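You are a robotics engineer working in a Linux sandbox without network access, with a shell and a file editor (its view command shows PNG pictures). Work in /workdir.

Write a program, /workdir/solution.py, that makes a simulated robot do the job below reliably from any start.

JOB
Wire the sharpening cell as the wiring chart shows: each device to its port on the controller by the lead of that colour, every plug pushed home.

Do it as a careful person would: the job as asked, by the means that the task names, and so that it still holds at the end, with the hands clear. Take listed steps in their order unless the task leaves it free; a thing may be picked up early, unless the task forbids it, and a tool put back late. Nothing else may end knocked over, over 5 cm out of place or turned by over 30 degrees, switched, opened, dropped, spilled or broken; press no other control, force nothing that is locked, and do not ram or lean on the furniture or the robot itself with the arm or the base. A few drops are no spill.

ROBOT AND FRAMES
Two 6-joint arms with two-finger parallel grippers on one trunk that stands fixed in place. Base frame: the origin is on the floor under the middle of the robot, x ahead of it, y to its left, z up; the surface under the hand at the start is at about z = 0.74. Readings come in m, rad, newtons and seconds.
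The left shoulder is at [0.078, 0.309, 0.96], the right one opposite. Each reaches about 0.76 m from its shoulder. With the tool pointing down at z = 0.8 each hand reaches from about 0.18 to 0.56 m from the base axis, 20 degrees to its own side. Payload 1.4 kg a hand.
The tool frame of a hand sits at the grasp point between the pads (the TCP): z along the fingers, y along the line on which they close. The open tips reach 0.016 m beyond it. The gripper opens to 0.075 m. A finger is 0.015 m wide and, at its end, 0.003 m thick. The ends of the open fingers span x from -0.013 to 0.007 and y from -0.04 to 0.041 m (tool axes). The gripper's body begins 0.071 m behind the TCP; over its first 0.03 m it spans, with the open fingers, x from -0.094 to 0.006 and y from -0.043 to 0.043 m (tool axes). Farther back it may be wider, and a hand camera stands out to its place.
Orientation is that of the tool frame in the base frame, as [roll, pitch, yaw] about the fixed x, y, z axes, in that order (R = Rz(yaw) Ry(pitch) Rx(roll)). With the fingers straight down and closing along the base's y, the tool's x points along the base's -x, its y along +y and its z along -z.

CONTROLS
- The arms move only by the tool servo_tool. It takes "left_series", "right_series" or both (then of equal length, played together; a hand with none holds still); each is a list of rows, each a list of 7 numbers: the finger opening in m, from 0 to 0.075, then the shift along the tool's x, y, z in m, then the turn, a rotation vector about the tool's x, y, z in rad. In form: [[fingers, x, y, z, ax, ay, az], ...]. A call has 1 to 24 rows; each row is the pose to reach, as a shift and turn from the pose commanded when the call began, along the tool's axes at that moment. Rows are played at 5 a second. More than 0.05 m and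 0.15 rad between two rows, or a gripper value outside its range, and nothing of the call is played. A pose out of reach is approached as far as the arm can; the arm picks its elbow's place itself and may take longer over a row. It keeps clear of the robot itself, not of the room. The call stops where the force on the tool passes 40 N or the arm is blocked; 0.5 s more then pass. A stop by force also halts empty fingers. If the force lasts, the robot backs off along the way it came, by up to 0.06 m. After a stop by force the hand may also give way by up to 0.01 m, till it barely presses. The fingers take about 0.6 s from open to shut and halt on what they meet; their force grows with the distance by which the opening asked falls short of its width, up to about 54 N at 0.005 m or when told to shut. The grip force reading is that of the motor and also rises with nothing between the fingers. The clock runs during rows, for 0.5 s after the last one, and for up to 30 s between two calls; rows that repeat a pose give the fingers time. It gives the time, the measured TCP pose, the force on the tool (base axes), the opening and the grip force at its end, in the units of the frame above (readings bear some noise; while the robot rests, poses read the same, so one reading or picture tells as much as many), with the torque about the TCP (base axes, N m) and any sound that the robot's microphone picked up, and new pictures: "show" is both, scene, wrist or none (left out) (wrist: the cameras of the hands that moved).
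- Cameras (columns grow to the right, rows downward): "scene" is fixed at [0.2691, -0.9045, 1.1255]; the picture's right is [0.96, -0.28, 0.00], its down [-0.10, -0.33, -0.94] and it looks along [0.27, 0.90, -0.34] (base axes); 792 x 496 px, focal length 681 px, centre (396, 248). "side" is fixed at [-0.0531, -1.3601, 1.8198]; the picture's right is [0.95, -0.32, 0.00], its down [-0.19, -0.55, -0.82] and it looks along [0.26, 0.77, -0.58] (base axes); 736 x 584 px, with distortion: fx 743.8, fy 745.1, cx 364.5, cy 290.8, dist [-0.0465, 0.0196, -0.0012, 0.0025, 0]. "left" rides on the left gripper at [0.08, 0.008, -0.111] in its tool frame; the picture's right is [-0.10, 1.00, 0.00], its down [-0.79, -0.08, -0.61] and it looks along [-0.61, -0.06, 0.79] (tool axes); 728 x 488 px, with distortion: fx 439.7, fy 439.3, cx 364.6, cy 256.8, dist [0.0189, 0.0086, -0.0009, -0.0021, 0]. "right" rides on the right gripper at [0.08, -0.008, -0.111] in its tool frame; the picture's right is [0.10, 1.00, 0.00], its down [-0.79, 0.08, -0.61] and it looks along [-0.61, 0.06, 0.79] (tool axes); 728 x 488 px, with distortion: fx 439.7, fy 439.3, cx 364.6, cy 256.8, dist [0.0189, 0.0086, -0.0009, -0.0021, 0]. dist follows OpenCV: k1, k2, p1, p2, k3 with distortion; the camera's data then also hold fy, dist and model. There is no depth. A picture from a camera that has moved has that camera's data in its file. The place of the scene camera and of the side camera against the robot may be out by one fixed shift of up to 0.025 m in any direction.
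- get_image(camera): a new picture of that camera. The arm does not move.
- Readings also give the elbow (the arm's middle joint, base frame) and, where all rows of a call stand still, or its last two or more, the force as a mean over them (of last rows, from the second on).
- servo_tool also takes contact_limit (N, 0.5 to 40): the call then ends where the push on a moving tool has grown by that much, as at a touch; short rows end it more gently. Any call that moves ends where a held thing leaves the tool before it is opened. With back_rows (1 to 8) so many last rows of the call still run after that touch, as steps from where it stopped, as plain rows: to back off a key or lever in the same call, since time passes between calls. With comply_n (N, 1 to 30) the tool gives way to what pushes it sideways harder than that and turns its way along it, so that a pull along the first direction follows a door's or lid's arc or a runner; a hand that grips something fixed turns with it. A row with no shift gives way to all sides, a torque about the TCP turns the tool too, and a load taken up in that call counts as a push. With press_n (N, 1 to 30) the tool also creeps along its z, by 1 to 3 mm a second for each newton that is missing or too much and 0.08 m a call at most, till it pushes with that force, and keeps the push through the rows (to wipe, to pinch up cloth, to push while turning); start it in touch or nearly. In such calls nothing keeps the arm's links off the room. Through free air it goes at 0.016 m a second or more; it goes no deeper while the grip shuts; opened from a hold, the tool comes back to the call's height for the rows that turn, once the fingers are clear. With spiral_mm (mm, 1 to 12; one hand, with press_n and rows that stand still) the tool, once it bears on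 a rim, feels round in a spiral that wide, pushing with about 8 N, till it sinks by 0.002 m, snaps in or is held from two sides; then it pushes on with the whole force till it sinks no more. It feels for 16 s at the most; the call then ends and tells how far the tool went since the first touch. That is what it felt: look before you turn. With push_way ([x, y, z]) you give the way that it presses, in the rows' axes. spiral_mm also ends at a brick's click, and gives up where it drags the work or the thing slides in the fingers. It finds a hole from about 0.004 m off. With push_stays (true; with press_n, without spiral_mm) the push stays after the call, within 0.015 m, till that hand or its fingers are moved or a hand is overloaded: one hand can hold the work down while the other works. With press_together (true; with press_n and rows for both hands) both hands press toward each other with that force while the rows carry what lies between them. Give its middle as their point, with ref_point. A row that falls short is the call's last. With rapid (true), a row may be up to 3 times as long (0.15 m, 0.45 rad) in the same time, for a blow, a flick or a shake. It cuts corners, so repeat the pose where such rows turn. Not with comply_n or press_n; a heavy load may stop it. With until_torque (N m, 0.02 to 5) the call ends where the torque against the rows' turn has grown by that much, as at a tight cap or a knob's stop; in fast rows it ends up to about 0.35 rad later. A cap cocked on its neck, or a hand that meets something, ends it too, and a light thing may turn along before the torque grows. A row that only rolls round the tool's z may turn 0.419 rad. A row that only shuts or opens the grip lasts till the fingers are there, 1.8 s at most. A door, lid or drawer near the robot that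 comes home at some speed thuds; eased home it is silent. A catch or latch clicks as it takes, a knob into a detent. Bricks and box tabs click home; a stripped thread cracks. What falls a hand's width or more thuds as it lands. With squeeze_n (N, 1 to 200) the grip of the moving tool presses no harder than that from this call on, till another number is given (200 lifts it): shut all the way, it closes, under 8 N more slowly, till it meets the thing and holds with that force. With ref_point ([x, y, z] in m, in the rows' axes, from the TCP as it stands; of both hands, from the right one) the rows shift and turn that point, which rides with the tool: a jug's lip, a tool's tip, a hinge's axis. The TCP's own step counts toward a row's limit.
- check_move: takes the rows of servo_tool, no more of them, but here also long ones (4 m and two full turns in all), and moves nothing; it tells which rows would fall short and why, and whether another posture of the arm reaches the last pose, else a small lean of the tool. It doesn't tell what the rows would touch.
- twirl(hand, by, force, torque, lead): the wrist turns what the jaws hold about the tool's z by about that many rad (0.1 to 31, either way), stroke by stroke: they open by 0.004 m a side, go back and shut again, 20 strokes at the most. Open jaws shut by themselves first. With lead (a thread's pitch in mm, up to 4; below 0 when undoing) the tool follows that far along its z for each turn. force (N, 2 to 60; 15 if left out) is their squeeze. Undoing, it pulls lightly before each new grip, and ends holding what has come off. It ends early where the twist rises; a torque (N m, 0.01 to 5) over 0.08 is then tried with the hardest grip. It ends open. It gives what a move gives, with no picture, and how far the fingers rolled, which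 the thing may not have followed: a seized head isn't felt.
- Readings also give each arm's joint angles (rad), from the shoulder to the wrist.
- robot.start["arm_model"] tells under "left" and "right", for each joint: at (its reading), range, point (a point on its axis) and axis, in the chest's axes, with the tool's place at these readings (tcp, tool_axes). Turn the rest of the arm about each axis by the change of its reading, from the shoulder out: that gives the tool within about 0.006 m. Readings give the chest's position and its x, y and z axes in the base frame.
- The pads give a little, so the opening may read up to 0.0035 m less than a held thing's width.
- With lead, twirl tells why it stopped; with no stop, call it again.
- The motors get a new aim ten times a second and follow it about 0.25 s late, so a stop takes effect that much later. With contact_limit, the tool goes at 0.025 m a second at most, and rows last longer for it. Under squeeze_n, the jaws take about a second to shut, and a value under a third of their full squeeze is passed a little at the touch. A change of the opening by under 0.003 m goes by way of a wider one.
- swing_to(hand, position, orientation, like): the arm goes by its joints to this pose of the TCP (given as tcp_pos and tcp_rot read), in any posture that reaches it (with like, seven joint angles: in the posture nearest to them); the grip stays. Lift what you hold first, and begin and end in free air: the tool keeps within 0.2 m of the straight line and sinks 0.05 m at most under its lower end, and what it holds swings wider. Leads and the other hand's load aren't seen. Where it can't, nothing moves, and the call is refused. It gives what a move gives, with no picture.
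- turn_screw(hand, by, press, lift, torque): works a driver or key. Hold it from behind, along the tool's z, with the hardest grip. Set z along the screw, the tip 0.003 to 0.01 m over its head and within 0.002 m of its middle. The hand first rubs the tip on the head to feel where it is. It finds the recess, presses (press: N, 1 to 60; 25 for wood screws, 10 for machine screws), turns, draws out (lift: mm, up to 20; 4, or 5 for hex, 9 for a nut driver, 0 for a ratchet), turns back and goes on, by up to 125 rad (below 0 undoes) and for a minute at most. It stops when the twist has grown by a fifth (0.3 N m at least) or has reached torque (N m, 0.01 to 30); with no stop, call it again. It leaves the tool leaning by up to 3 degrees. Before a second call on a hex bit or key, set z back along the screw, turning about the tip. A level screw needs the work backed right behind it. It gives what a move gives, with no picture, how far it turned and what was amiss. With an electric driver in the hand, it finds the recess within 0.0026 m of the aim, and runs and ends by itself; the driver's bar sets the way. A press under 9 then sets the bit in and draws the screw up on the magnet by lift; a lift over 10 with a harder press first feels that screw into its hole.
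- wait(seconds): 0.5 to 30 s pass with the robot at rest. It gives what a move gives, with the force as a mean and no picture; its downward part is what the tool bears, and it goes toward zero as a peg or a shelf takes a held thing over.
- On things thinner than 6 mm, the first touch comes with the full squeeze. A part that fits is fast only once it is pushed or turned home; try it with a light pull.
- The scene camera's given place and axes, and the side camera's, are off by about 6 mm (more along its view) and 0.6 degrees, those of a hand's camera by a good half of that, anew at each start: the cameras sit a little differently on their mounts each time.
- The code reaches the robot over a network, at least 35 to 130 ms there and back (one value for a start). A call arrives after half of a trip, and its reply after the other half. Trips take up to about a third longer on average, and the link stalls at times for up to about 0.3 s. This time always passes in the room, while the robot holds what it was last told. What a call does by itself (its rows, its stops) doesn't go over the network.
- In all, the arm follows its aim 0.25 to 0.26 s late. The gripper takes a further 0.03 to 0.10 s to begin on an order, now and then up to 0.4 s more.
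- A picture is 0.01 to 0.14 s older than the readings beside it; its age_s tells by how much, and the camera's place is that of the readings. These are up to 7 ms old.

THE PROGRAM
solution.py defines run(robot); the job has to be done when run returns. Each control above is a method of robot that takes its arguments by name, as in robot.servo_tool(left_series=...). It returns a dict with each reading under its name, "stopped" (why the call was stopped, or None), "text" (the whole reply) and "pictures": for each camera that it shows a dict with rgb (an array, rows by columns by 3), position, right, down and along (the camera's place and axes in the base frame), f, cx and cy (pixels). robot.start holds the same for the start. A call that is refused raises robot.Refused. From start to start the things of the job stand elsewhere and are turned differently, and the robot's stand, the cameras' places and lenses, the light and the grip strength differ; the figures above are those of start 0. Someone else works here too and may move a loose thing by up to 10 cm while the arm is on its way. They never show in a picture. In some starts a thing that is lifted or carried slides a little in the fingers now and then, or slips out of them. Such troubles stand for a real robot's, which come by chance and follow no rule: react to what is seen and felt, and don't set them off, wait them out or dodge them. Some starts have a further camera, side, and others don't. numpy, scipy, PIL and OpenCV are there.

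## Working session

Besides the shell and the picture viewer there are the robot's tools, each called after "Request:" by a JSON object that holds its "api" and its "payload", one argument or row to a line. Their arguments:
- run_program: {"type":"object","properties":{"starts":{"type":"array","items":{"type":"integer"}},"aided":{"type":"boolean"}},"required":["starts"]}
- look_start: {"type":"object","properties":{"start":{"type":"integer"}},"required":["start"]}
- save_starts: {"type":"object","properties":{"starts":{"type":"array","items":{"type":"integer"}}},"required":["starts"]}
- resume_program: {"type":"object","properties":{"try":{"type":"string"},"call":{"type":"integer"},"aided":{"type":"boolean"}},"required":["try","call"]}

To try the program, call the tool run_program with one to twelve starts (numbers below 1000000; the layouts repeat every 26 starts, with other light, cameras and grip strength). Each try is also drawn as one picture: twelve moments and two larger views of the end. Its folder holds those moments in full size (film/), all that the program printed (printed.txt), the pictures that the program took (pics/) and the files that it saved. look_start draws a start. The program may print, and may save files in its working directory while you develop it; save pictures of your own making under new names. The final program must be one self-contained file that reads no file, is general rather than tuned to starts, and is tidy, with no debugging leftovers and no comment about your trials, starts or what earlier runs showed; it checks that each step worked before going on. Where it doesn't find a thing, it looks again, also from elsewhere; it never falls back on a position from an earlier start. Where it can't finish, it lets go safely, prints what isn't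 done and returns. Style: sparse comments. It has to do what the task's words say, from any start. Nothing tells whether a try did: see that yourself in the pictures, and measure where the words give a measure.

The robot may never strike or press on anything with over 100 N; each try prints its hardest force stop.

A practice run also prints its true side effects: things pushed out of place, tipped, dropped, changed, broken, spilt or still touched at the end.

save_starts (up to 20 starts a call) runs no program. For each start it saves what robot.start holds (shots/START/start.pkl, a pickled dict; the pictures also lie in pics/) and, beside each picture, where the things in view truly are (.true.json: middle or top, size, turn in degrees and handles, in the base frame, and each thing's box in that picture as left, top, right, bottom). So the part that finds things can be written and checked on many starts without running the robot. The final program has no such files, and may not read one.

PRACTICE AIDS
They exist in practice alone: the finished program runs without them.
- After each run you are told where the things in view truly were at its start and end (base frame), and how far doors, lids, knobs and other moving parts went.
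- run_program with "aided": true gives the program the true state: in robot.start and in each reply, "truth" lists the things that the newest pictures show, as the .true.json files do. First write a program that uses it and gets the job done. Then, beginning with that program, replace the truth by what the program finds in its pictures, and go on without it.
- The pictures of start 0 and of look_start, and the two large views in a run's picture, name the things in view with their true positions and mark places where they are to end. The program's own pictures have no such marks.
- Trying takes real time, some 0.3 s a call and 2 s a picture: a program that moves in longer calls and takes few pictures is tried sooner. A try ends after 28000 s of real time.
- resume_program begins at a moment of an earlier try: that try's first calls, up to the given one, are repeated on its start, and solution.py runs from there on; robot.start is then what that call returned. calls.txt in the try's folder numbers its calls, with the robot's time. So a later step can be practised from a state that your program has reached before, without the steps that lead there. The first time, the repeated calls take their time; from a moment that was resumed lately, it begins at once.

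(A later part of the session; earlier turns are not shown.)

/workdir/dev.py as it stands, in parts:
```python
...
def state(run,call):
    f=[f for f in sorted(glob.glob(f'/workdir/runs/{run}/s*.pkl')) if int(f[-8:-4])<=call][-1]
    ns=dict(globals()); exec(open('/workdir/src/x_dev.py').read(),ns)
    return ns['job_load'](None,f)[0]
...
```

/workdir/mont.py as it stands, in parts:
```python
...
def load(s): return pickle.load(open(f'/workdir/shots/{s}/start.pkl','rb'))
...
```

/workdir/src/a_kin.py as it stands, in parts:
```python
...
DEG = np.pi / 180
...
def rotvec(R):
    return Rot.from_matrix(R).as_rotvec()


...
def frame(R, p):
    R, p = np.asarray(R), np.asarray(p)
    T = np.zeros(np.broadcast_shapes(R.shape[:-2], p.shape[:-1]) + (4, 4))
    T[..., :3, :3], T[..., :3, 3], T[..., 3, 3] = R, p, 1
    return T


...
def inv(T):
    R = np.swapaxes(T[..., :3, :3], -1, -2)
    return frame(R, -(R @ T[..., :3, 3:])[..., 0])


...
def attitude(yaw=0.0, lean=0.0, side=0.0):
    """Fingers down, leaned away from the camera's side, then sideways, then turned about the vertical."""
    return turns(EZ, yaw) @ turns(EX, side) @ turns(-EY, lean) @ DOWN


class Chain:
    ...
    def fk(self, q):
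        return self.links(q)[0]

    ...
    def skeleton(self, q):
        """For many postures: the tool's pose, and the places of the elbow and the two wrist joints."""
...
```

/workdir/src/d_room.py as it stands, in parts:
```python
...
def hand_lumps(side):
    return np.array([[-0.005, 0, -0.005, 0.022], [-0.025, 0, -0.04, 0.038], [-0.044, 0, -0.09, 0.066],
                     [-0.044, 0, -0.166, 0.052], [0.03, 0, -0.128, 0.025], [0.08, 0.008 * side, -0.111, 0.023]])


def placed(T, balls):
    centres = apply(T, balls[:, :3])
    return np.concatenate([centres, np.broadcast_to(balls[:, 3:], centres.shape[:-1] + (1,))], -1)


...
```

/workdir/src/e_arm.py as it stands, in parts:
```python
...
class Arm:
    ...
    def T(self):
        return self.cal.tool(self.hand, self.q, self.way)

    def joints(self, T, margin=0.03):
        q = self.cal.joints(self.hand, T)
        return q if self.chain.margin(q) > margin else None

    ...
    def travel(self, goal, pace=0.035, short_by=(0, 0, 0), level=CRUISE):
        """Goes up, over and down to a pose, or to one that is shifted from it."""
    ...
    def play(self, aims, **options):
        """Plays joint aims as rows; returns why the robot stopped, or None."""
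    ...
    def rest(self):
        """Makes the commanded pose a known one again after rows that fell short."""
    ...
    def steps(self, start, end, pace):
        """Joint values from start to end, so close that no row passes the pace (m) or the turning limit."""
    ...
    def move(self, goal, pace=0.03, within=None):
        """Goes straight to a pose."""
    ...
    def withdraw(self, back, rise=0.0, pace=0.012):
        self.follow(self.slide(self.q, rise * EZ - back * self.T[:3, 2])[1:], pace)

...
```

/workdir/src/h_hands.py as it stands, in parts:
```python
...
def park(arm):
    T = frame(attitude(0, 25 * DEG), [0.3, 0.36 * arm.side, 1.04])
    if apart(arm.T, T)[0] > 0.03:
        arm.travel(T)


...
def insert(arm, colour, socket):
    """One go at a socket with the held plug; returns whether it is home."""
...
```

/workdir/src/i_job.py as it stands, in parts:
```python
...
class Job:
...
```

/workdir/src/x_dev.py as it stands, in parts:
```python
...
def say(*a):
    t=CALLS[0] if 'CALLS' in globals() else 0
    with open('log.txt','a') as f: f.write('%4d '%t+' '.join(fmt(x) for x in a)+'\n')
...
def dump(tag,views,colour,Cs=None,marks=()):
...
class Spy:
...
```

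```bash
cd /workdir && ls runs | tail -30; ls runs/030_start15 | head -30; for s in 11 14 15 17; do echo "== $s"; grep -n "!" runs/030_start$s/log.txt | grep -v snap | cut -c1-220 | head -30; done
```

```text
025_start6
025_start7
026_start0
026_start1
026_start2
026_start3
027_start1
027_start12
027_start2
028_start2
029_start1
029_start12
029_start2
030_start10
030_start11
030_start12
030_start13
030_start14
030_start15
030_start16
030_start17
030_start18
030_start2
030_start8
030_start9
031_start12
031_start16
031_start18
031_start8
031_start9
calls.txt
d0030_over.jpg
d0033_over.jpg
d0035_find.jpg
d0037_find.jpg
d0039_hover.jpg
d0042_low.jpg
d0053_find.jpg
d0055_find.jpg
d0057_hover.jpg
d0059_low.jpg
d0068_find.jpg
d0070_find.jpg
d0072_hover.jpg
d0076_low.jpg
d0087_tow.jpg
d0089_tow.jpg
d0091_tow.jpg
d0094_tow.jpg
d0108_find.jpg
d0111_find.jpg
d0114_find.jpg
d0118_hover.jpg
d0120_low.jpg
d0130_find.jpg
d0133_find.jpg
d0135_find.jpg
d0138_hover.jpg
d0140_low.jpg
d0149_find.jpg
== 11
315: 732    ! servo_tool None {'left hand out of reach': "row 6 (row 6: the arm would meet the robot's body; short by 0.016 m and 0.017 rad)"}
== 14
488: 956    ! servo_tool None {'right hand out of reac': "row 4 (row 4: the arm would meet the robot's body; short by 0.02 m and 0.087 rad)"}
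512:1000    ! servo_tool None {'right hand out of reac': "row 4 (row 4: the arm would meet the robot's body; short by 0.012 m and 0.087 rad)"}
525:1024    ! servo_tool None {'right hand out of reac': "row 7 (row 7: the arm would meet the robot's body; short by 0.004 m and 0.017 rad)"}
552:1071    ! servo_tool None {'right hand out of reac': "row 14 (row 14: the arm would meet the robot's body; short by 0.006 m and 0.052 rad)"}
597:1172    ! servo_tool None {'heard': 'pop'}
== 15
274: 483    ! servo_tool None {'heard': 'thud'}
293: 508    ! servo_tool stopped in row 5 (left hand): the force on the tool passed its limit at 40 N (the readings are from after the stop); the commanded pose is now the measured one {}
309: 548    ! servo_tool None {'left hand out of reach': "row 11 (row 11: the arm would meet the robot's body; short by 0.004 m and 0.035 rad)"}
437: 855    ! servo_tool None {'right hand out of reac': "row 5 (row 5: the arm would meet the robot's body; short by 0.005 m and 0.0 rad)"}
438: 855    ! REFUSED swing_to it found no way there; nothing moved
== 17
365: 761    ! servo_tool stopped in row 9 (right hand): the arm was blocked; the commanded pose is now the measured one {'heard': 'pop'}
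368: 767    ! servo_tool None {'right hand out of reac': "row 11 (row 11: the arm would meet the robot's body; short by 0.005 m and 0.017 rad)"}
411: 826    ! servo_tool None {'right hand out of reac': "row 10 (row 10: the arm would meet the robot's body; short by 0.02 m and 0.087 rad)"}
413: 833    ! servo_tool None {'right hand out of reac': "row 10 (row 10: the arm would meet the robot's body; short by 0.019 m and 0.087 rad)"}
444: 881    ! servo_tool None {'right hand out of reac': "row 10 (row 10: the arm would meet the robot's body; short by 0.02 m and 0.087 rad)"}
483: 945    ! servo_tool stopped in row 1 (right hand): the force on the tool passed its limit at 40 N (the readings are from after the stop); the commanded pose is now the measured one {}
488: 949    ! servo_tool stopped in row 5 (right hand): the held thing left the tool; the commanded pose is now the measured one {'heard': 'thud'}
509:1014    ! servo_tool None {'heard': 'thud, thud, thud'}
516:1032    ! servo_tool None {'right hand out of reac': "row 6 (row 6: the arm would meet the robot's body; short by 0.011 m and 0.087 rad)"}
518:1035    ! servo_tool None {'right hand out of reac': "row 2 (row 2: the arm would meet the robot's body; short by 0.005 m and 0.0 rad)"}
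532:1074    ! servo_tool None {'right hand out of reac': "row 7 (row 7: the arm would meet the robot's body; short by 0.012 m and 0.087 rad)"}
534:1077    ! servo_tool None {'right hand out of reac': "row 2 (row 2: the arm would meet the robot's body; short by 0.003 m and 0.0 rad)"}
542:1098    ! servo_tool None {'right hand out of reac': "row 6 (row 6: the arm would meet the robot's body; short by 0.011 m and 0.087 rad)"}
544:1101    ! servo_tool None {'right hand out of reac': "row 2 (row 2: the arm would meet the robot's body; short by 0.007 m and 0.0 rad)"}
551:1122    ! servo_tool None {'right hand out of reac': "row 7 (row 7: the arm would meet the robot's body; short by 0.011 m and 0.087 rad)"}
553:1125    ! servo_tool None {'right hand out of reac': "row 2 (row 2: the arm would meet the robot's body; short by 0.004 m and 0.0 rad)"}
565:1165    ! servo_tool None {'right hand out of reac': "row 13 (row 13: the arm would meet the robot's body; short by 0.012 m and 0.052 rad)"}
567:1168    ! servo_tool None {'right hand out of reac': "row 2 (row 2: the arm would meet the robot's body; short by 0.007 m and 0.0 rad)"}
574:1192    ! servo_tool None {'right hand out of reac': "row 7 (row 7: the arm would meet the robot's body; short by 0.012 m and 0.087 rad)"}
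576:1195    ! servo_tool None {'right hand out of reac': "row 2 (row 2: the arm would meet the robot's body; short by 0.004 m and 0.0 rad)"}
591:1237    ! servo_tool None {'right hand out of reac': "row 6 (row 6: the arm would meet the robot's body; short by 0.013 m and 0.087 rad)"}
593:1240    ! servo_tool None {'right hand out of reac': "row 2 (row 2: the arm would meet the robot's body; short by 0.006 m and 0.0 rad)"}
601:1265    ! servo_tool None {'right hand out of reac': "row 6 (row 6: the arm would meet the robot's body; short by 0.012 m and 0.087 rad)"}
603:1268    ! servo_tool None {'right hand out of reac': "row 2 (row 2: the arm would meet the robot's body; short by 0.005 m and 0.0 rad)"}
610:1291    ! servo_tool None {'right hand out of reac': "row 6 (row 6: the arm would meet the robot's body; short by 0.012 m and 0.087 rad)"}
612:1294    ! servo_tool None {'right hand out of reac': "row 2 (row 2: the arm would meet the robot's body; short by 0.005 m and 0.0 rad)"}
620:1329    ! servo_tool None {'right hand out of reac': "row 6 (row 6: the arm would meet the robot's body; short by 0.012 m and 0.087 rad)"}
622:1332    ! servo_tool None {'right hand out of reac': "row 2 (row 2: the arm would meet the robot's body; short by 0.006 m and 0.0 rad)"}
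629:1353    ! servo_tool None {'right hand out of reac': "row 6 (row 6: the arm would meet the robot's body; short by 0.013 m and 0.087 rad)"}
631:1356    ! servo_tool None {'right hand out of reac': "row 2 (row 2: the arm would meet the robot's body; short by 0.006 m and 0.0 rad)"}
```

```bash
cd /workdir && cat ev.py l.py pics.py sub.py build.py; cat dev.py | head -60; sed -n 500,512p runs/030_start15/calls.txt | cut -c1-400
```

```text
import sys,re,glob
# ev.py RUN [starts]: one line per event
pat=re.compile(r'SETBACK|RETAKE|DONE|NOT SEATED|END|recover|!.*(block|force|REFUSED|reach|left the)|lay down|shift|order')
for d in sorted(glob.glob('/workdir/runs/%s_start*'%sys.argv[1]),key=lambda d:int(d.split('start')[-1])):
    if len(sys.argv)>2 and d.split('start')[-1] not in sys.argv[2:]: continue
    o=[]
    for l in open(d+'/log.txt'):
        if not pat.search(l): continue
        w=l.split(); t=' '.join(w[1:])
        if w[1]=='DONE': t='+'+w[2][0]+':'+w[3]
        elif w[1]=='END': t='END '+re.search(r"'wall': \d+",l).group(0)
        elif w[1]=='order': t=''.join(x[0] for x in re.findall(r"'(\w+)'",l)[:4])
        elif w[1]=='shift': t='TOW'
        elif w[1]=='lay': t='lay'
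        else: t=re.sub(r'SETBACK (\w)\w+',r'X\1',t); t=re.sub(r'\b(the|plug|red|green|blue|yellow|servo_tool) ?','',t)[:60].replace('{}','')
        o.append(w[0]+' '+t.strip())
    print(d.split('/')[-1]+':',' | '.join(o))
import sys,re
run,a,b=sys.argv[1],int(sys.argv[2]),int(sys.argv[3]); skip=sys.argv[4] if len(sys.argv)>4 else '^$'
for l in open(f'/workdir/runs/{run}/log.txt'):
    if a<=int(l.split()[0])<=b and not re.search(skip,l): print(l.rstrip()[:190])
import sys,glob,cv2
from mont import *
# pics.py run cols width call...
run=sys.argv[1]
calls=[int(l.split()[0]) for l in open(f'/workdir/runs/{run}/calls.txt') if 'get_image' in l]
files=sorted((f for f in glob.glob(f'/workdir/runs/{run}/pics/*.png') if '/000_' not in f),key=lambda f:int(f.split('/')[-1].split('_')[0]))
files=files[len(files)-len(calls):]; o=[]
for a in sys.argv[4:]:
    lo,_,hi=a.partition('-')
    for c,f in zip(calls,files):
        if int(lo)<=c<=int(hi or lo):
            i=cv2.imread(f)[...,::-1].copy(); cv2.putText(i,'%d %s'%(c,f.split('_')[-1][:-4]),(4,26),0,.9,(255,0,255),2,cv2.LINE_AA); o.append(i)
save('/workdir/tmp/m.png',mont(o,int(sys.argv[2]),int(sys.argv[3])))
def sub(f,a,b):
    f='/workdir/src/'+f
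    s=open(f).read()
    assert s.count(a)==1,(f,s.count(a),a)
    open(f,'w').write(s.replace(a,b))
def part(f,a,b,new):
    f='/workdir/src/'+f
    s=open(f).read(); i=s.index(a); j=s.index(b,i+1) if b else len(s)
    open(f,'w').write(s[:i]+new+s[j:])
import sys,glob,re
final='--final' in sys.argv
files=[a for a in sys.argv[1:] if a[0]!='-']
files=sorted(glob.glob('/workdir/src/[a-w]_*.py'))+([] if final else ['/workdir/src/x_dev.py'])+files
s='\n\n'.join(open(f).read().rstrip('\n')+'\n' for f in files)
if final: s=''.join(l for l in s.splitlines(True) if not l.rstrip().endswith('#D'))
open('/workdir/solution.py','w').write(s)
import glob,json,time
from mont import *
for f in sorted(glob.glob('/workdir/src/[a-w]_*.py')): exec(compile(open(f).read(),f,'exec'))
say=lambda *a:None
np.set_printoptions(precision=4,suppress=True,linewidth=170)
def truth(s):
    T={}
    for c in ['scene','right','left','side']:
        for t in json.load(open(f'/workdir/shots/{s}/pics/000_{c}.true.json'))['things']:
            if 'plug' in t['name']: T[(t['name'].split()[0],tuple(t['centre']))]=t
    return T
def show(v): return (255*np.clip(v.rgb*.75,0,1)**.8).astype(np.uint8)
def meas(r,h): return frame(Rot.from_euler('xyz',r[h+'_tcp_rot']).as_matrix(),r[h+'_tcp_pos'])
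from PIL import Image
def dumps(run,tags=None):
    out=[]
    with open(f'/workdir/runs/{run}/views.pkl','rb') as f:
        while True:
            try: d=pickle.load(f)
            except EOFError: break
            if tags is None or d[0] in tags: out.append(d)
    return out
def view_of(run,d):
    calls=[int(l.split()[0]) for l in open(f'/workdir/runs/{run}/calls.txt') if 'get_image' in l]
    files=sorted((f for f in glob.glob(f'/workdir/runs/{run}/pics/*.png') if '/000_' not in f),key=lambda f:int(f.split('/')[-1].split('_')[0]))
    n=files[len(files)-len(calls)+calls.index(d['call'])][:-4]
    p=json.load(open(n+'.json')); p['rgb']=np.array(Image.open(n+'.png').convert('RGB'))
    v=View(p); v.__dict__.update(d); return v
def wrap(a): return (a+np.pi)%(2*np.pi)-np.pi
def lying(colour, place, yaw, level=TABLE):
    along = np.array([np.cos(yaw), np.sin(yaw), 0])
    return frame(np.c_[EZ, np.cross(along, EZ), along], [place[0], place[1], level + PLUGS[colour][0][0]])


import pickle
def state(run,call):
    f=[f for f in sorted(glob.glob(f'/workdir/runs/{run}/s*.pkl')) if int(f[-8:-4])<=call][-1]
    ns=dict(globals()); exec(open('/workdir/src/x_dev.py').read(),ns)
    return ns['job_load'](None,f)[0]
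def view_at(run,call):
    for d in dumps(run):
        for v in d[3]:
            if v['call']==call: return view_of(run,v)
def draw_plug(im,v,colour,C,col=(255,0,255)):
    half,pin,_=PLUGS[colour]
    p,n,rad=plug_outline(v,colour,C); P=apply(C,p); uv=v.pixels(P)+n*(rad*v.f[0]/P[:,2])[:,None]
    for u in np.vstack([uv,v.pixels(apply(C,[[0,0,half[2]+pin]]))]):
        if v.inside(u,1): im[int(round(u[1])),int(round(u[0]))]=col
    return im
def crop(im,u,r=90,k=2):
    return cv2.resize(cv2.getRectSubPix(im,(2*r,2*r),(float(round(u[0]))+.5,float(round(u[1]))+.5)),None,fx=k,fy=k,interpolation=cv2.INTER_NEAREST)
def grey3(m): return np.repeat((np.clip(m,0,1)*255).astype(np.uint8)[...,None],3,2)
_view_at=view_at
def view_at(run,call):
    v=_view_at(run,call)
    if v is not None: v.blocks=state(run,max(call,60)).room.blocks(False)
    return v
500 799.2 s get_image
501 802.1 s servo_tool
502 805.6 s servo_tool
503 805.7 s get_image
504 810.4 s servo_tool
505 812.4 s servo_tool
506 812.5 s get_image
507 817.6 s servo_tool
508 819.2 s servo_tool
509 820.6 s servo_tool
510 822.3 s servo_tool
511 825.3 s servo_tool
512 828.7 s servo_tool
```

```bash
cd /workdir && ls tmp | tr '\n' ' '; python3 l.py 030_start17 1020 1110 | cut -c1-170; cat > tmp/t20.py <<'E'
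import sys; sys.path.insert(0,'/workdir')
from dev import *
for run,c in (('030_start17',1045),('030_start17',1085),('030_start14',965),('030_start14',1010)):
    j=state(run,c)
    for a in j.arms: print(run,c,a.hand,a.T[:3,3],a.q)
    print(j.cal.place)
E
python3 tmp/t20.py
```

```text
V.pkl a.png a.py an1.py an2.py b.png b1.py b2.py b3.py b4.py b5.py b6.py b7.py ba.py ba2.py body.txt e1.py e2.py e3.py e_play.py fr.pkl land.py layouts.pkl m.png m2.png obs.pkl off.py p1.py p2.py p3.py p4.py r1.py rect.py t1.py t10.py t11.py t12.py t13.py t14.py t15.py t2.py t3.py t4.py t5.py t6.py t7.py t8.py t9.py top.py v1.py v2.py v3.py v4.py v5.py y_3.py y_4.py y_a.py y_fric.py y_r.py 1021 find yellow 2 right [] 0 TRUE [0.251, 0.071, 0.006] t90 y-113.0 z[0.0, 0.013] [0.245, 0.063, 0.044] t141 y-97.0 z[0.018, 0.07]
1023 find yellow 3 right [] 0 TRUE [0.251, 0.071, 0.006] t90 y-113.0 z[0.0, 0.013] [0.245, 0.063, 0.044] t141 y-97.0 z[0.018, 0.07]
1026 find yellow 4 left [] 0 TRUE [0.251, 0.071, 0.006] t90 y-112.0 z[0.0, 0.013] [0.245, 0.063, 0.044] t142 y-97.0 z[0.018, 0.07]
1030 find yellow 5 right [] 0 TRUE [0.251, 0.071, 0.006] t90 y-112.0 z[0.0, 0.013] [0.245, 0.063, 0.044] t142 y-97.0 z[0.018, 0.07]
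1032    ! servo_tool None {'right hand out of reac': "row 6 (row 6: the arm would meet the robot's body; short by 0.011 m and 0.087 rad)"}
1033 SETBACK yellow the right arm was stopped on its way
1035    ! servo_tool None {'right hand out of reac': "row 2 (row 2: the arm would meet the robot's body; short by 0.005 m and 0.0 rad)"}
1045 SETBACK yellow the yellow cable is not in sight
1050 stands camera (-5.9 -0.8 -0.5) tilt 1.44 0.83 0 TRUE (-0.3 -0.1 -1.5) tilt 3 yaw -180.0
1052 stands CAM (0.257 0.504 0.460) tilt 2.66 0.91 0.02857 TRUE (4.8 0.3 -0.5) tilt 0 yaw 179.0
1052 stands 2 (0.6 1.0 0.1) tilt 2.79 0.82 0 TRUE (5.1 0.7 -0.4) tilt 1 yaw -13.0
1052 stands MOTOR (1.1 0.1 0.1) tilt 5.11 0.79 0.10 TRUE (5.7 -0.1 0.1) tilt 1 yaw -42.0
1055 stands lamp (2.1 1.7 0.3) tilt 2.61 0.85 0 TRUE (6.6 1.7 -1.2) tilt 0 yaw -166.0
1055 stands relay (1.6 0.9 0.1) tilt 0.39 0.82 0 TRUE (6.2 0.9 0.1) tilt 1 yaw -10.0
1057 find yellow 0 right [] 0 TRUE [0.251, 0.07, 0.006] t90 y-110.0 z[0.0, 0.013] [0.245, 0.063, 0.044] t142 y-97.0 z[0.018, 0.07]
1059 find yellow 1 right [] 0 TRUE [0.251, 0.07, 0.006] t90 y-112.0 z[0.0, 0.013] [0.245, 0.063, 0.044] t142 y-97.0 z[0.018, 0.07]
1062 find yellow 2 right [] 0 TRUE [0.251, 0.07, 0.006] t90 y-112.0 z[0.0, 0.013] [0.245, 0.063, 0.044] t142 y-97.0 z[0.018, 0.07]
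1064 find yellow 3 right [] 0 TRUE [0.251, 0.07, 0.006] t90 y-112.0 z[0.0, 0.013] [0.245, 0.063, 0.044] t142 y-97.0 z[0.018, 0.07]
1068 find yellow 4 left [] 0 TRUE [0.251, 0.07, 0.006] t90 y-112.0 z[0.0, 0.013] [0.245, 0.063, 0.044] t142 y-97.0 z[0.018, 0.07]
1072 find yellow 5 right [] 0 TRUE [0.251, 0.07, 0.006] t90 y-112.0 z[0.0, 0.013] [0.245, 0.063, 0.044] t142 y-98.0 z[0.018, 0.069]
1074    ! servo_tool None {'right hand out of reac': "row 7 (row 7: the arm would meet the robot's body; short by 0.012 m and 0.087 rad)"}
1075 SETBACK yellow the right arm was stopped on its way
1077    ! servo_tool None {'right hand out of reac': "row 2 (row 2: the arm would meet the robot's body; short by 0.003 m and 0.0 rad)"}
1081 find yellow 0 right [] 0 TRUE [0.251, 0.07, 0.006] t90 y-112.0 z[0.0, 0.013] [0.245, 0.063, 0.044] t142 y-98.0 z[0.018, 0.069]
1083 find yellow 1 right [] 0 TRUE [0.251, 0.07, 0.006] t90 y-110.0 z[0.0, 0.013] [0.245, 0.063, 0.044] t142 y-98.0 z[0.018, 0.069]
1085 find yellow 2 right [] 0 TRUE [0.251, 0.07, 0.006] t90 y-110.0 z[0.0, 0.013] [0.245, 0.063, 0.043] t143 y-99.0 z[0.018, 0.069]
1087 find yellow 3 right [] 0 TRUE [0.251, 0.07, 0.006] t90 y-110.0 z[0.0, 0.013] [0.245, 0.063, 0.043] t143 y-99.0 z[0.018, 0.069]
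1089 find yellow 4 right [] 0 TRUE [0.251, 0.07, 0.006] t90 y-110.0 z[0.0, 0.013] [0.245, 0.063, 0.043] t143 y-99.0 z[0.018, 0.069]
1092 find yellow 5 left [] 0 TRUE [0.251, 0.07, 0.006] t90 y-110.0 z[0.0, 0.013] [0.245, 0.064, 0.043] t143 y-99.0 z[0.018, 0.069]
1096 find yellow 6 right [] 0 TRUE [0.251, 0.07, 0.006] t90 y-112.0 z[0.0, 0.013] [0.245, 0.064, 0.043] t143 y-99.0 z[0.018, 0.069]
1098    ! servo_tool None {'right hand out of reac': "row 6 (row 6: the arm would meet the robot's body; short by 0.011 m and 0.087 rad)"}
1099 SETBACK yellow the right arm was stopped on its way
1101    ! servo_tool None {'right hand out of reac': "row 2 (row 2: the arm would meet the robot's body; short by 0.007 m and 0.0 rad)"}
1105 find yellow 0 right [] 0 TRUE [0.251, 0.07, 0.006] t90 y-112.0 z[0.0, 0.013] [0.245, 0.064, 0.043] t143 y-99.0 z[0.018, 0.069]
1107 find yellow 1 right [] 0 TRUE [0.251, 0.07, 0.006] t90 y-112.0 z[0.0, 0.013] [0.245, 0.064, 0.044] t142 y-98.0 z[0.018, 0.069]
1110 find yellow 2 right [] 0 TRUE [0.251, 0.07, 0.006] t90 y-112.0 z[0.0, 0.013] [0.245, 0.064, 0.044] t142 y-98.0 z[0.018, 0.069]
030_start17 1045 left [0.3   0.361 1.04 ] [-0.29  -0.326  1.881  1.175  1.46  -0.178]
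030_start17 1045 right [ 0.3   -0.362  1.042] [-0.278 -0.286  1.84   1.193  1.468 -0.256]
[ 0.41 -0.08]
030_start17 1085 left [0.301 0.362 1.04 ] [-0.288 -0.323  1.878  1.175  1.463 -0.175]
030_start17 1085 right [ 0.299 -0.362  1.041] [-0.281 -0.291  1.848  1.19   1.469 -0.258]
[ 0.41 -0.08]
030_start14 965 left [0.303 0.361 1.045] [-0.298 -0.358  1.871  1.114  1.45  -0.263]
030_start14 965 right [ 0.298 -0.364  1.04 ] [-0.275 -0.258  1.838  1.161  1.464 -0.251]
[ 0.397 -0.131]
030_start14 1010 left [0.298 0.359 1.039] [-0.297 -0.374  1.899  1.112  1.452 -0.255]
030_start14 1010 right [ 0.3   -0.363  1.039] [-0.264 -0.255  1.839  1.155  1.47  -0.234]
[ 0.398 -0.131]
```

```bash
cd /workdir && head -c 1200 tmp/body.txt; echo; grep -l check_move *.py tmp/*.py old/*.py 2>/dev/null; grep -h check_move runs/*/calls.txt | wc -l; grep -l check_move runs/*/calls.txt; cat tmp/y_fric.py | head -30
```

```text
a=A['right']
def st(t): say(t,'lag',a.aim_q-a.q,'q',a.q)
T=a.chain.fk(a.q)
r=robot.swing_to(hand='right',position=T[:3,3].tolist(),orientation=Rot.from_matrix(T[:3,:3]).as_euler('xyz').tolist(),like=list(a.reply['right_joint angles']))
say(r['text']); q0=a.q.copy(); a.aim,a.aim_q=T,q0; a.read(r); st('after swing')
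for d in ([0,0,-.03],[0,0,.03],[.03,0,0],[-.03,0,0]):
    a.move(shifted(a.T,d)); st('moved')
T=a.chain.fk(a.q)
r=robot.swing_to(hand='right',position=T[:3,3].tolist(),orientation=Rot.from_matrix(T[:3,:3]).as_euler('xyz').tolist(),like=list(a.reply['right_joint angles']))
q0=a.q.copy(); a.aim,a.aim_q=T,q0; a.read(r); st('after swing')
for d in ([0,0,-.03],[0,0,.03],[.03,0,0],[-.03,0,0]):
    a.move(shifted(a.T,d)); st('moved')
a.move(frame(attitude(0,30*DEG),[.29,-.2,.9])); a.move(frame(attitude(0,30*DEG),[.27,-.2,.82])); say(a.reply['text'][:900])

old/y_exp5.py
150
runs/013_start0/calls.txt
def run(robot):
    robot=Spy(robot); job=Job(robot); out=[]
    for a in job.arms: park(a)
    for a in job.arms:
        s=a.side
        for x,y,yaw,lean,side in ((.40,.1,0,20,0),(.56,.1,0,30,0),(.45,-.05,-30,25,0),(.45,.1,-60,60,0),(.45,.1,0,20,-40),(.45,.15,0,20,40)):
            T=frame(attitude(s*yaw*DEG,lean*DEG,s*side*DEG),[x,s*y,.97])
            q=a.joints(T,.08)
            if q is None: say('skip'); continue
            try: a.travel(T)
            except Setback: say('skip2'); continue
            q=a.q.copy(); lags=[]
            for d in (.06,-.06):
                for k in (.5,1):
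                    aim=q+d*k; a.play(a.steps(a.aim_q,aim,.01)+[aim])
                lags.append(a.aim_q-a.motors)
            a.grit[:]=1; m=a.slack(q)
            out.append((a.hand,q,lags[1],lags[0],m,a.chain.weight_torque(q)))
            say(a.hand[0],'back',lags[1]*1e3,'forth',lags[0]*1e3,'model',m[0]*1e3,m[1]*1e3)
        park(a)
    pickle.dump(out,open('fric.pkl','wb'))
```

```bash
cd /workdir && cat old/y_exp5.py; ls runs/013_start0; head -c 1500 runs/013_start0/printed.txt; cat src/c_calib.py | sed -n 1,110p
```

```text
def run(robot):
    cal,arms=setup(robot); A=arms['right']; LOG=[]; rng=np.random.default_rng(0)
    A.opening=0.0
    for (x,y,yaw,lean) in [(.47,-.33,0,0),(.52,-.12,30,25),(.42,-.48,-60,15)]:
        R=attitude(yaw*DEG,lean*DEG)
        A.move(frame(R,[x,y,.92])); A.move(frame(R,[x,y,.775])); A.move(frame(R,[x,y,.748]),.004)
        q0=A.q.copy(); J=A.chain.jacobian(q0)[1][:3]
        for k in range(14):
            F=np.r_[rng.normal(0,2.,2),-rng.uniform(8,20)]
            aim=q0+J.T@F/np.array([80,80,80,40,15,15])
            s=A.play(A.steps(A.aim_q,aim,.01)+[aim]*3); r=A.reply
            LOG.append((A.q.copy(),A.aim_q.copy(),np.array(r.get('right_mean force',A.force)),np.array(r['right_wrist_torque']),F,s))
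        A.move(frame(R,[x,y,.92]))
    pickle.dump(LOG,open('log.pkl','wb'))
    A.move(frame(attitude(20*DEG,10*DEG),[.33,-.15,.87]))
    C=[]
    for k in range(150):
        Ts=[]
        while len(Ts)<1:
            T=frame(attitude(rng.uniform(-70,120)*DEG,rng.uniform(0,55)*DEG,rng.uniform(-20,20)*DEG),[rng.uniform(.25,.34),rng.uniform(-.42,.1),rng.uniform(.78,.95)])
            if A.chain.margin(A.chain.ik(T))>.05: Ts.append(T)
        rows=[[0.0,*D[:3,3].tolist(),*rotvec(D[:3,:3]).tolist()] for D in (inv(A.aim)@T for T in Ts)]
        r=robot.check_move(right_series=rows); C.append((Ts[0],r['text']))
    pickle.dump(C,open('check.pkl','wb'))
calls.txt
check.pkl
film
film.png
log.pkl
pics
printed.txt
solution.py
# The row of boxes, in its own frame: the origin lies amid the controller's ports, y runs along the sockets.
SOCKETS = {'camera': 0.32, 'sensor': 0.2, 'CAM': 0.105, '1': 0.063, '2': 0.021, '3': -0.021, '4': -0.063,
           'MOTOR': -0.105, 'lamp': -0.2, 'relay': -0.32}
SOCKET_SIZE = {name: (0.0125, 0.005) if name in ('camera', 'CAM') else (0.0052, 0.0052) if name in ('MOTOR', 'relay')
               else (0.0035, 0.0035) for name in SOCKETS}
MARKS = np.array([[0, y, TOP] for y in SOCKETS.values()] + [[0.031, 0.008 * k - 0.06, TOP] for k in range(16)])
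MARK_SIZE = np.array(list(SOCKET_SIZE.values()) + [(0.02, 0.0025)] * 16)


def mark_kinds(marks):
    """For each mark of the model, which of the seen marks have its shape."""
    length, width, full = marks[:, 4], marks[:, 5], marks[:, 6]
    L, W = MARK_SIZE[:, :1], MARK_SIZE[:, 1:]
    return ((length > 0.75 * L) & (length < 1.15 * L + 0.0022) & (width > 0.55 * W) & (width < 1.15 * W + 0.0016)
            & (full > 0.8))


def match_marks(marks, places, gate):
    if not len(marks):
        return np.zeros((0, 2), int)
    d = np.linalg.norm(places[:, None, :2] - marks[None, :, 2:4], axis=2) + ~mark_kinds(marks)
    nearest = d.argmin(1)
    pairs = [(i, j) for i, j in enumerate(nearest) if d[i, j] < gate and d[:, j].argmin() == i]
    return np.array(pairs, int).reshape(-1, 2)


def search_marks(marks, places=None, spread=None):
    """Matches the seen marks to the model by trying pairs of sockets, near the expected places if there are any."""
    best, best_score = np.zeros((0, 2), int), 0.0
    if len(marks) < 2:
        return best
    model, seen = MARKS[:, 0] + 1j * MARKS[:, 1], marks[:, 2] + 1j * marks[:, 3]
    fits = mark_kinds(marks)
    options = np.argwhere(fits[:len(SOCKETS)])
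    if places is not None:
        options = [(i, j) for i, j in options if norm(places[i, :2] - marks[j, 2:4]) < spread]
    for i, j in options:
        for k, m in options:
            if not i < k <= i + 4 or j == m:
                continue
            factor = (seen[m] - seen[j]) / (model[k] - model[i])
            if abs(abs(factor) - 1) > 0.12 or abs(np.angle(factor)) > 0.7:
                continue
            guess = seen[j] + factor * (model - model[i])
            pairs = match_marks(marks, np.c_[guess.real, guess.imag], 0.003)
            score = np.sum(np.where(pairs[:, 0] < len(SOCKETS), 1.0, 0.3)
                           * (1 - np.abs(guess[pairs[:, 0]] - seen[pairs[:, 1]]) / 0.006))
            if score > best_score:
                best, best_score = pairs, score
    return best


class Calibration:
    """Finds the row's place and each arm's errors from the sockets and vents that the hand cameras see.

    Per arm: five terms for each joint (offset, give under weight, play by motion, play by weight, scale),
    then the turn and shift of the camera's mount, and the shift and tilt of the arm's foot.
    """
    MEAN = np.r_[np.zeros(6), 0, 0.001, 0.002, 0.005, 0.002, 0, 0, -0.001, -0.001, -0.001, -0.001, -0.001,
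                 0, 0, 0, 0.002, 0.003, 0, np.zeros(17)]
    SPREAD = np.r_[0.015, 0.02, 0.02, 0.035, 0.03, 0.035, 1e-5, 0.001, 0.002, 0.006, 0.006, 1e-5, [0.0006] * 6,
                   1e-5, 1e-5, 1e-5, 0.002, 0.002, 1e-5, [0.005] * 6, [0.006] * 3, [0.003] * 3,
                   0.008, 0.004, 0.003, 0.003, 0.002]

    def __init__(self, chains, mounts):
        self.chains, self.mounts = chains, mounts
        self.x = {hand: self.MEAN.copy() for hand in chains}
        self.place = None
        self.sights, self.tips, self.brightest = [], {}, {}

    @property
    def row(self):
        return frame(np.eye(3), [*self.place, 0])

    def socket(self, name):
        return apply(self.row, [0, SOCKETS[name], TOP])

    def terms(self, hand, q, way=0.0):
        chain = self.chains[hand]
        tau = chain.weight_torque(q)
        return np.array([np.ones(6), tau, way * np.ones(6), np.tanh(tau / 0.05), q - chain.square])

    def error(self, hand, terms):
        return (self.x[hand][:30].reshape(5, 6) * terms).sum(0)

    def foot(self, hand):
        x, p = self.x[hand], self.chains[hand].point[0]
        R = rot([x[39], x[40], 0])
        return frame(R, p - R @ p + x[36:39])

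    def tool(self, hand, q, way=0.0):
        return self.foot(hand) @ self.chains[hand].fk(q + self.error(hand, self.terms(hand, q, way)))

    def mount(self, hand):
        return self.mounts[hand] @ frame(rot(self.x[hand][30:33]), self.x[hand][33:36])

    def joints(self, hand, T):
        """Motor angles that truly put the tool at T."""
        true = self.chains[hand].ik(inv(self.foot(hand)) @ T)
        if np.isnan(true).any():
            return true
        q = true - self.x[hand][:6]
        return true - self.error(hand, self.terms(hand, q))

    def locate(self, view):
        view.mount = self.mount(view.hand)
        view.tool = self.tool(view.hand, view.q, view.way)
        view.T = view.tool @ view.mount

    def learn(self, view):
```

```bash
cd /workdir && cat > tmp/y_body.py <<'E'
def run(robot):
    robot=Spy(robot); job=Job(robot); C=[]; rng=np.random.default_rng(1)
    for a in job.arms: park(a)
    L,R=job.arms
    def bias(a):
        q=a.q.copy(); lags=[]
        for d in (.06,-.06):
            for k in (.5,1):
                aim=q+d*k; a.play(a.steps(a.aim_q,aim,.01)+[aim])
            lags.append(a.aim_q-a.motors)
        say(a.hand,'bias',(lags[0]+lags[1])*500,'half',(lags[0]-lags[1])*500)
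    for a in job.arms: bias(a)
    R.opening=0.0
    R.travel(frame(attitude(0,20*DEG),[.5,-.47,.9])); R.move(frame(attitude(0,20*DEG),[.5,-.47,.79]))
    say('L lag',(L.aim_q-L.motors)*1e3)
    q=R.joints(frame(attitude(0,20*DEG),[.5,-.47,.72]))
    s=R.play(R.steps(R.aim_q,q,.005),contact_limit=15); say(s, R.reply['text'][:700])
    say('L lag',(L.aim_q-L.motors)*1e3)
    R.withdraw(0,.08); park(R)
    for a in job.arms: bias(a)
    for a in job.arms: a.rest()
    for a in job.arms: bias(a)
    for a in job.arms[::-1]:
        park(a.other)
        a.travel(frame(attitude(0,20*DEG),[.36,a.side*.25,1.0]))
        for k in range(900 if a is R else 300):
            while 1:
                q=rng.uniform(a.chain.lo+.03,a.chain.hi-.03,(400,6)); T,p=a.chain.skeleton(q)
                b=placed(T,hand_lumps(a.side))
                ok=(T[:,2,3]>.755)&(T[:,2,3]<1.15)&(T[:,2,2]<.3)&(T[:,1,3]*a.side<.55)&(T[:,1,3]*a.side>-.15)&(b[...,0].min(1)<.24)&(b[...,0].min(1)>.1)&(np.abs(q[:,5])<2.)&(b[...,2].min(1)>.75)
                if ok.any(): break
            q=q[ok][0]; path=[a.aim_q+(q-a.aim_q)*s for s in np.arange(1,13)/12]
            rows=[[0.0,*D[:3,3].tolist(),*rotvec(D[:3,:3]).tolist()] for D in (inv(a.aim)@a.chain.fk(x) for x in path)]
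            try: r=robot.r.check_move(**{a.hand+'_series':rows})
            except robot.Refused as e: continue
            C.append((a.hand,np.array(path),r['text']))
        pickle.dump((C,{h:c.__dict__ for h,c in job.cal.chains.items()}),open('check.pkl','wb'))
E
python3 build.py tmp/y_body.py
```

```text
(no output)
```

Request:
{"api": "run_program", "payload": {
  "starts": [0]
}}

```text
start 0: the program ran to its end; ended at 220 s after 1237 calls; force stops 0; side effects: none; picture: runs/032_start0/film.png
truly, at the start (base frame, m): blue lead middle [0.611, 0.245, 0.742]; blue plug middle [0.493, 0.282, 0.745], turned -73.0 degrees; blue plug middle [0.534, 0.148, 0.745], turned -73.0 degrees; yellow lead middle [0.556, 0.051, 0.743]; yellow plug middle [0.448, 0.116, 0.746], turned -87.0 degrees; yellow plug middle [0.455, -0.023, 0.746], turned -87.0 degrees; green lead middle [0.557, -0.129, 0.743]; green plug middle [0.448, -0.066, 0.746], turned -86.0 degrees; green plug middle [0.457, -0.206, 0.746], turned -86.0 degrees; red lead middle [0.613, -0.397, 0.743]; red plug middle [0.544, -0.294, 0.746], turned -112.0 degrees; red plug middle [0.492, -0.424, 0.746], turned -112.0 degrees; door lever middle [0.039, 0.572, 1.021], turned to -0.0 degrees (shut 0.0, open 40.0)
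truly, at the end (base frame, m): blue lead middle [0.611, 0.245, 0.742]; blue plug middle [0.493, 0.282, 0.745], turned -73.0 degrees; blue plug middle [0.534, 0.148, 0.745], turned -73.0 degrees; yellow lead middle [0.556, 0.051, 0.743]; yellow plug middle [0.448, 0.116, 0.746], turned -87.0 degrees; yellow plug middle [0.455, -0.023, 0.746], turned -87.0 degrees; green lead middle [0.557, -0.129, 0.743]; green plug middle [0.448, -0.066, 0.746], turned -86.0 degrees; green plug middle [0.457, -0.206, 0.746], turned -86.0 degrees; red lead middle [0.613, -0.397, 0.743]; red plug middle [0.544, -0.294, 0.746], turned -112.0 degrees; red plug middle [0.492, -0.424, 0.746], turned -112.0 degrees
truly, parts that move: door lever turns from 0 (shut) to 40 (open) degrees: -0 at the start, -0 to -0 on the way, -0 at the end; socket switch turns from -7 (shut) to 7 (open) degrees: -7 at the start, -7 to -7 on the way, -7 at the end; second socket switch turns from -7 (shut) to 7 (open) degrees: 7 at the start, 7 to 7 on the way, 7 at the end
```

```bash
cd /workdir && cat runs/032_start0/log.txt | cut -c1-900; cat > tmp/t21.py <<'E'
import sys; sys.path.insert(0,'/workdir')
from dev import *
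C,ch=pickle.load(open('/workdir/runs/032_start0/check.pkl','rb'))
print(len(C))
for c in C[:8]: print(c[2][:420]); print()
E
python3 tmp/t21.py
```

```text
   6 left bias (-3.7 -0.7 -1.0 -2.1 -2.2 -3.6) half (5.8 10.4 14.8 13.4 7.2 7.7)
  10 right bias (-0.3 -1.7 -4.4 -0.2 -1.5 0.2) half (4.2 11.0 15.9 11.2 9.3 6.9)
  12 L lag (-9.0 -10.4 -10.8 -14.5 -9.0 -11.0)
  13 None time_s: 26.3
left_tcp_pos: [0.3133, 0.3693, 1.0765]
left_tcp_rot: [3.107, 0.607, 3.108]
left_wrist_force: [0.1, -0.6, -0.9]
left_wrist_torque: [0.02, 0.04, 0.07]
left_finger_gap: 0.0752
left_finger_force: 0.1
left_joint angles: [-0.326, -0.351, 0.0, 1.791, 1.115, 1.401, -0.297]
left_elbow: [-0.0107, 0.2793, 1.2087]
right_tcp_pos: [0.5103, -0.4736, 0.7553]
right_tcp_rot: [-3.133, 0.38, -3.136]
right_wrist_force: [-2.3, -0.6, 12.3]
right_wrist_torque: [0.07, 0.1, 0.03]
right_finger_gap: 0.0001
right_finger_force: 38.4
right_joint angles: [-0.38, 0.876, 0.0, 1.494, 0.414, 1.44, -0.361]
right_elbow: [0.2677, -0.3834, 1.1287]
right joints allow a turn about the tool's z of: [2.443, -1.745]
chest 
  13 L lag (-8.9 -10.3 -10.2 -14.4 -9.3 -11.0)
  19 left bias (2.2 -1.6 2.0 -5.9 2.9 2.3) half (5.4 11.0 11.4 16.9 7.6 7.1)
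  23 right bias (-1.8 -1.9 -2.1 -3.9 -1.0 0.6) half (6.2 10.5 12.7 13.4 11.3 8.7)
  29 left bias (-0.5 0.9 -0.6 -3.7 -0.7 -0.4) half (9.0 9.5 11.3 21.0 10.4 7.6)
  33 right bias (-0.2 -0.2 0.5 -2.6 -1.9 -1.2) half (5.6 7.1 19.5 8.4 7.6 7.1)
1200
every row is in reach

every row is in reach

right hand would fall short: row 11, 12 (row 11: the arm would meet the robot's body; short by 0.01 m and 3.037 rad; no clear posture reaches the last pose from here; it does with the tool turned by [-0.122, -0.017, -0.227] rad about the base axes)

every row is in reach

right hand would fall short: row 11, 12 (row 11: the arm would meet the robot's body; short by 0.004 m and 2.356 rad; no clear posture reaches the last pose from here; it does with the tool turned by [0.035, 0.0, -0.262] rad about the base axes)

right hand would fall short: row 8, 9, 10, 11, 12 (row 8: the arm would meet the robot's body; short by 0.013 m and 0.122 rad; no clear posture reaches the last pose from here)

right hand would fall short: row 11, 12 (row 11: the arm would meet the robot's body; short by 0.013 m and 0.07 rad; no clear posture reaches the last pose from here)

every row is in reach
```

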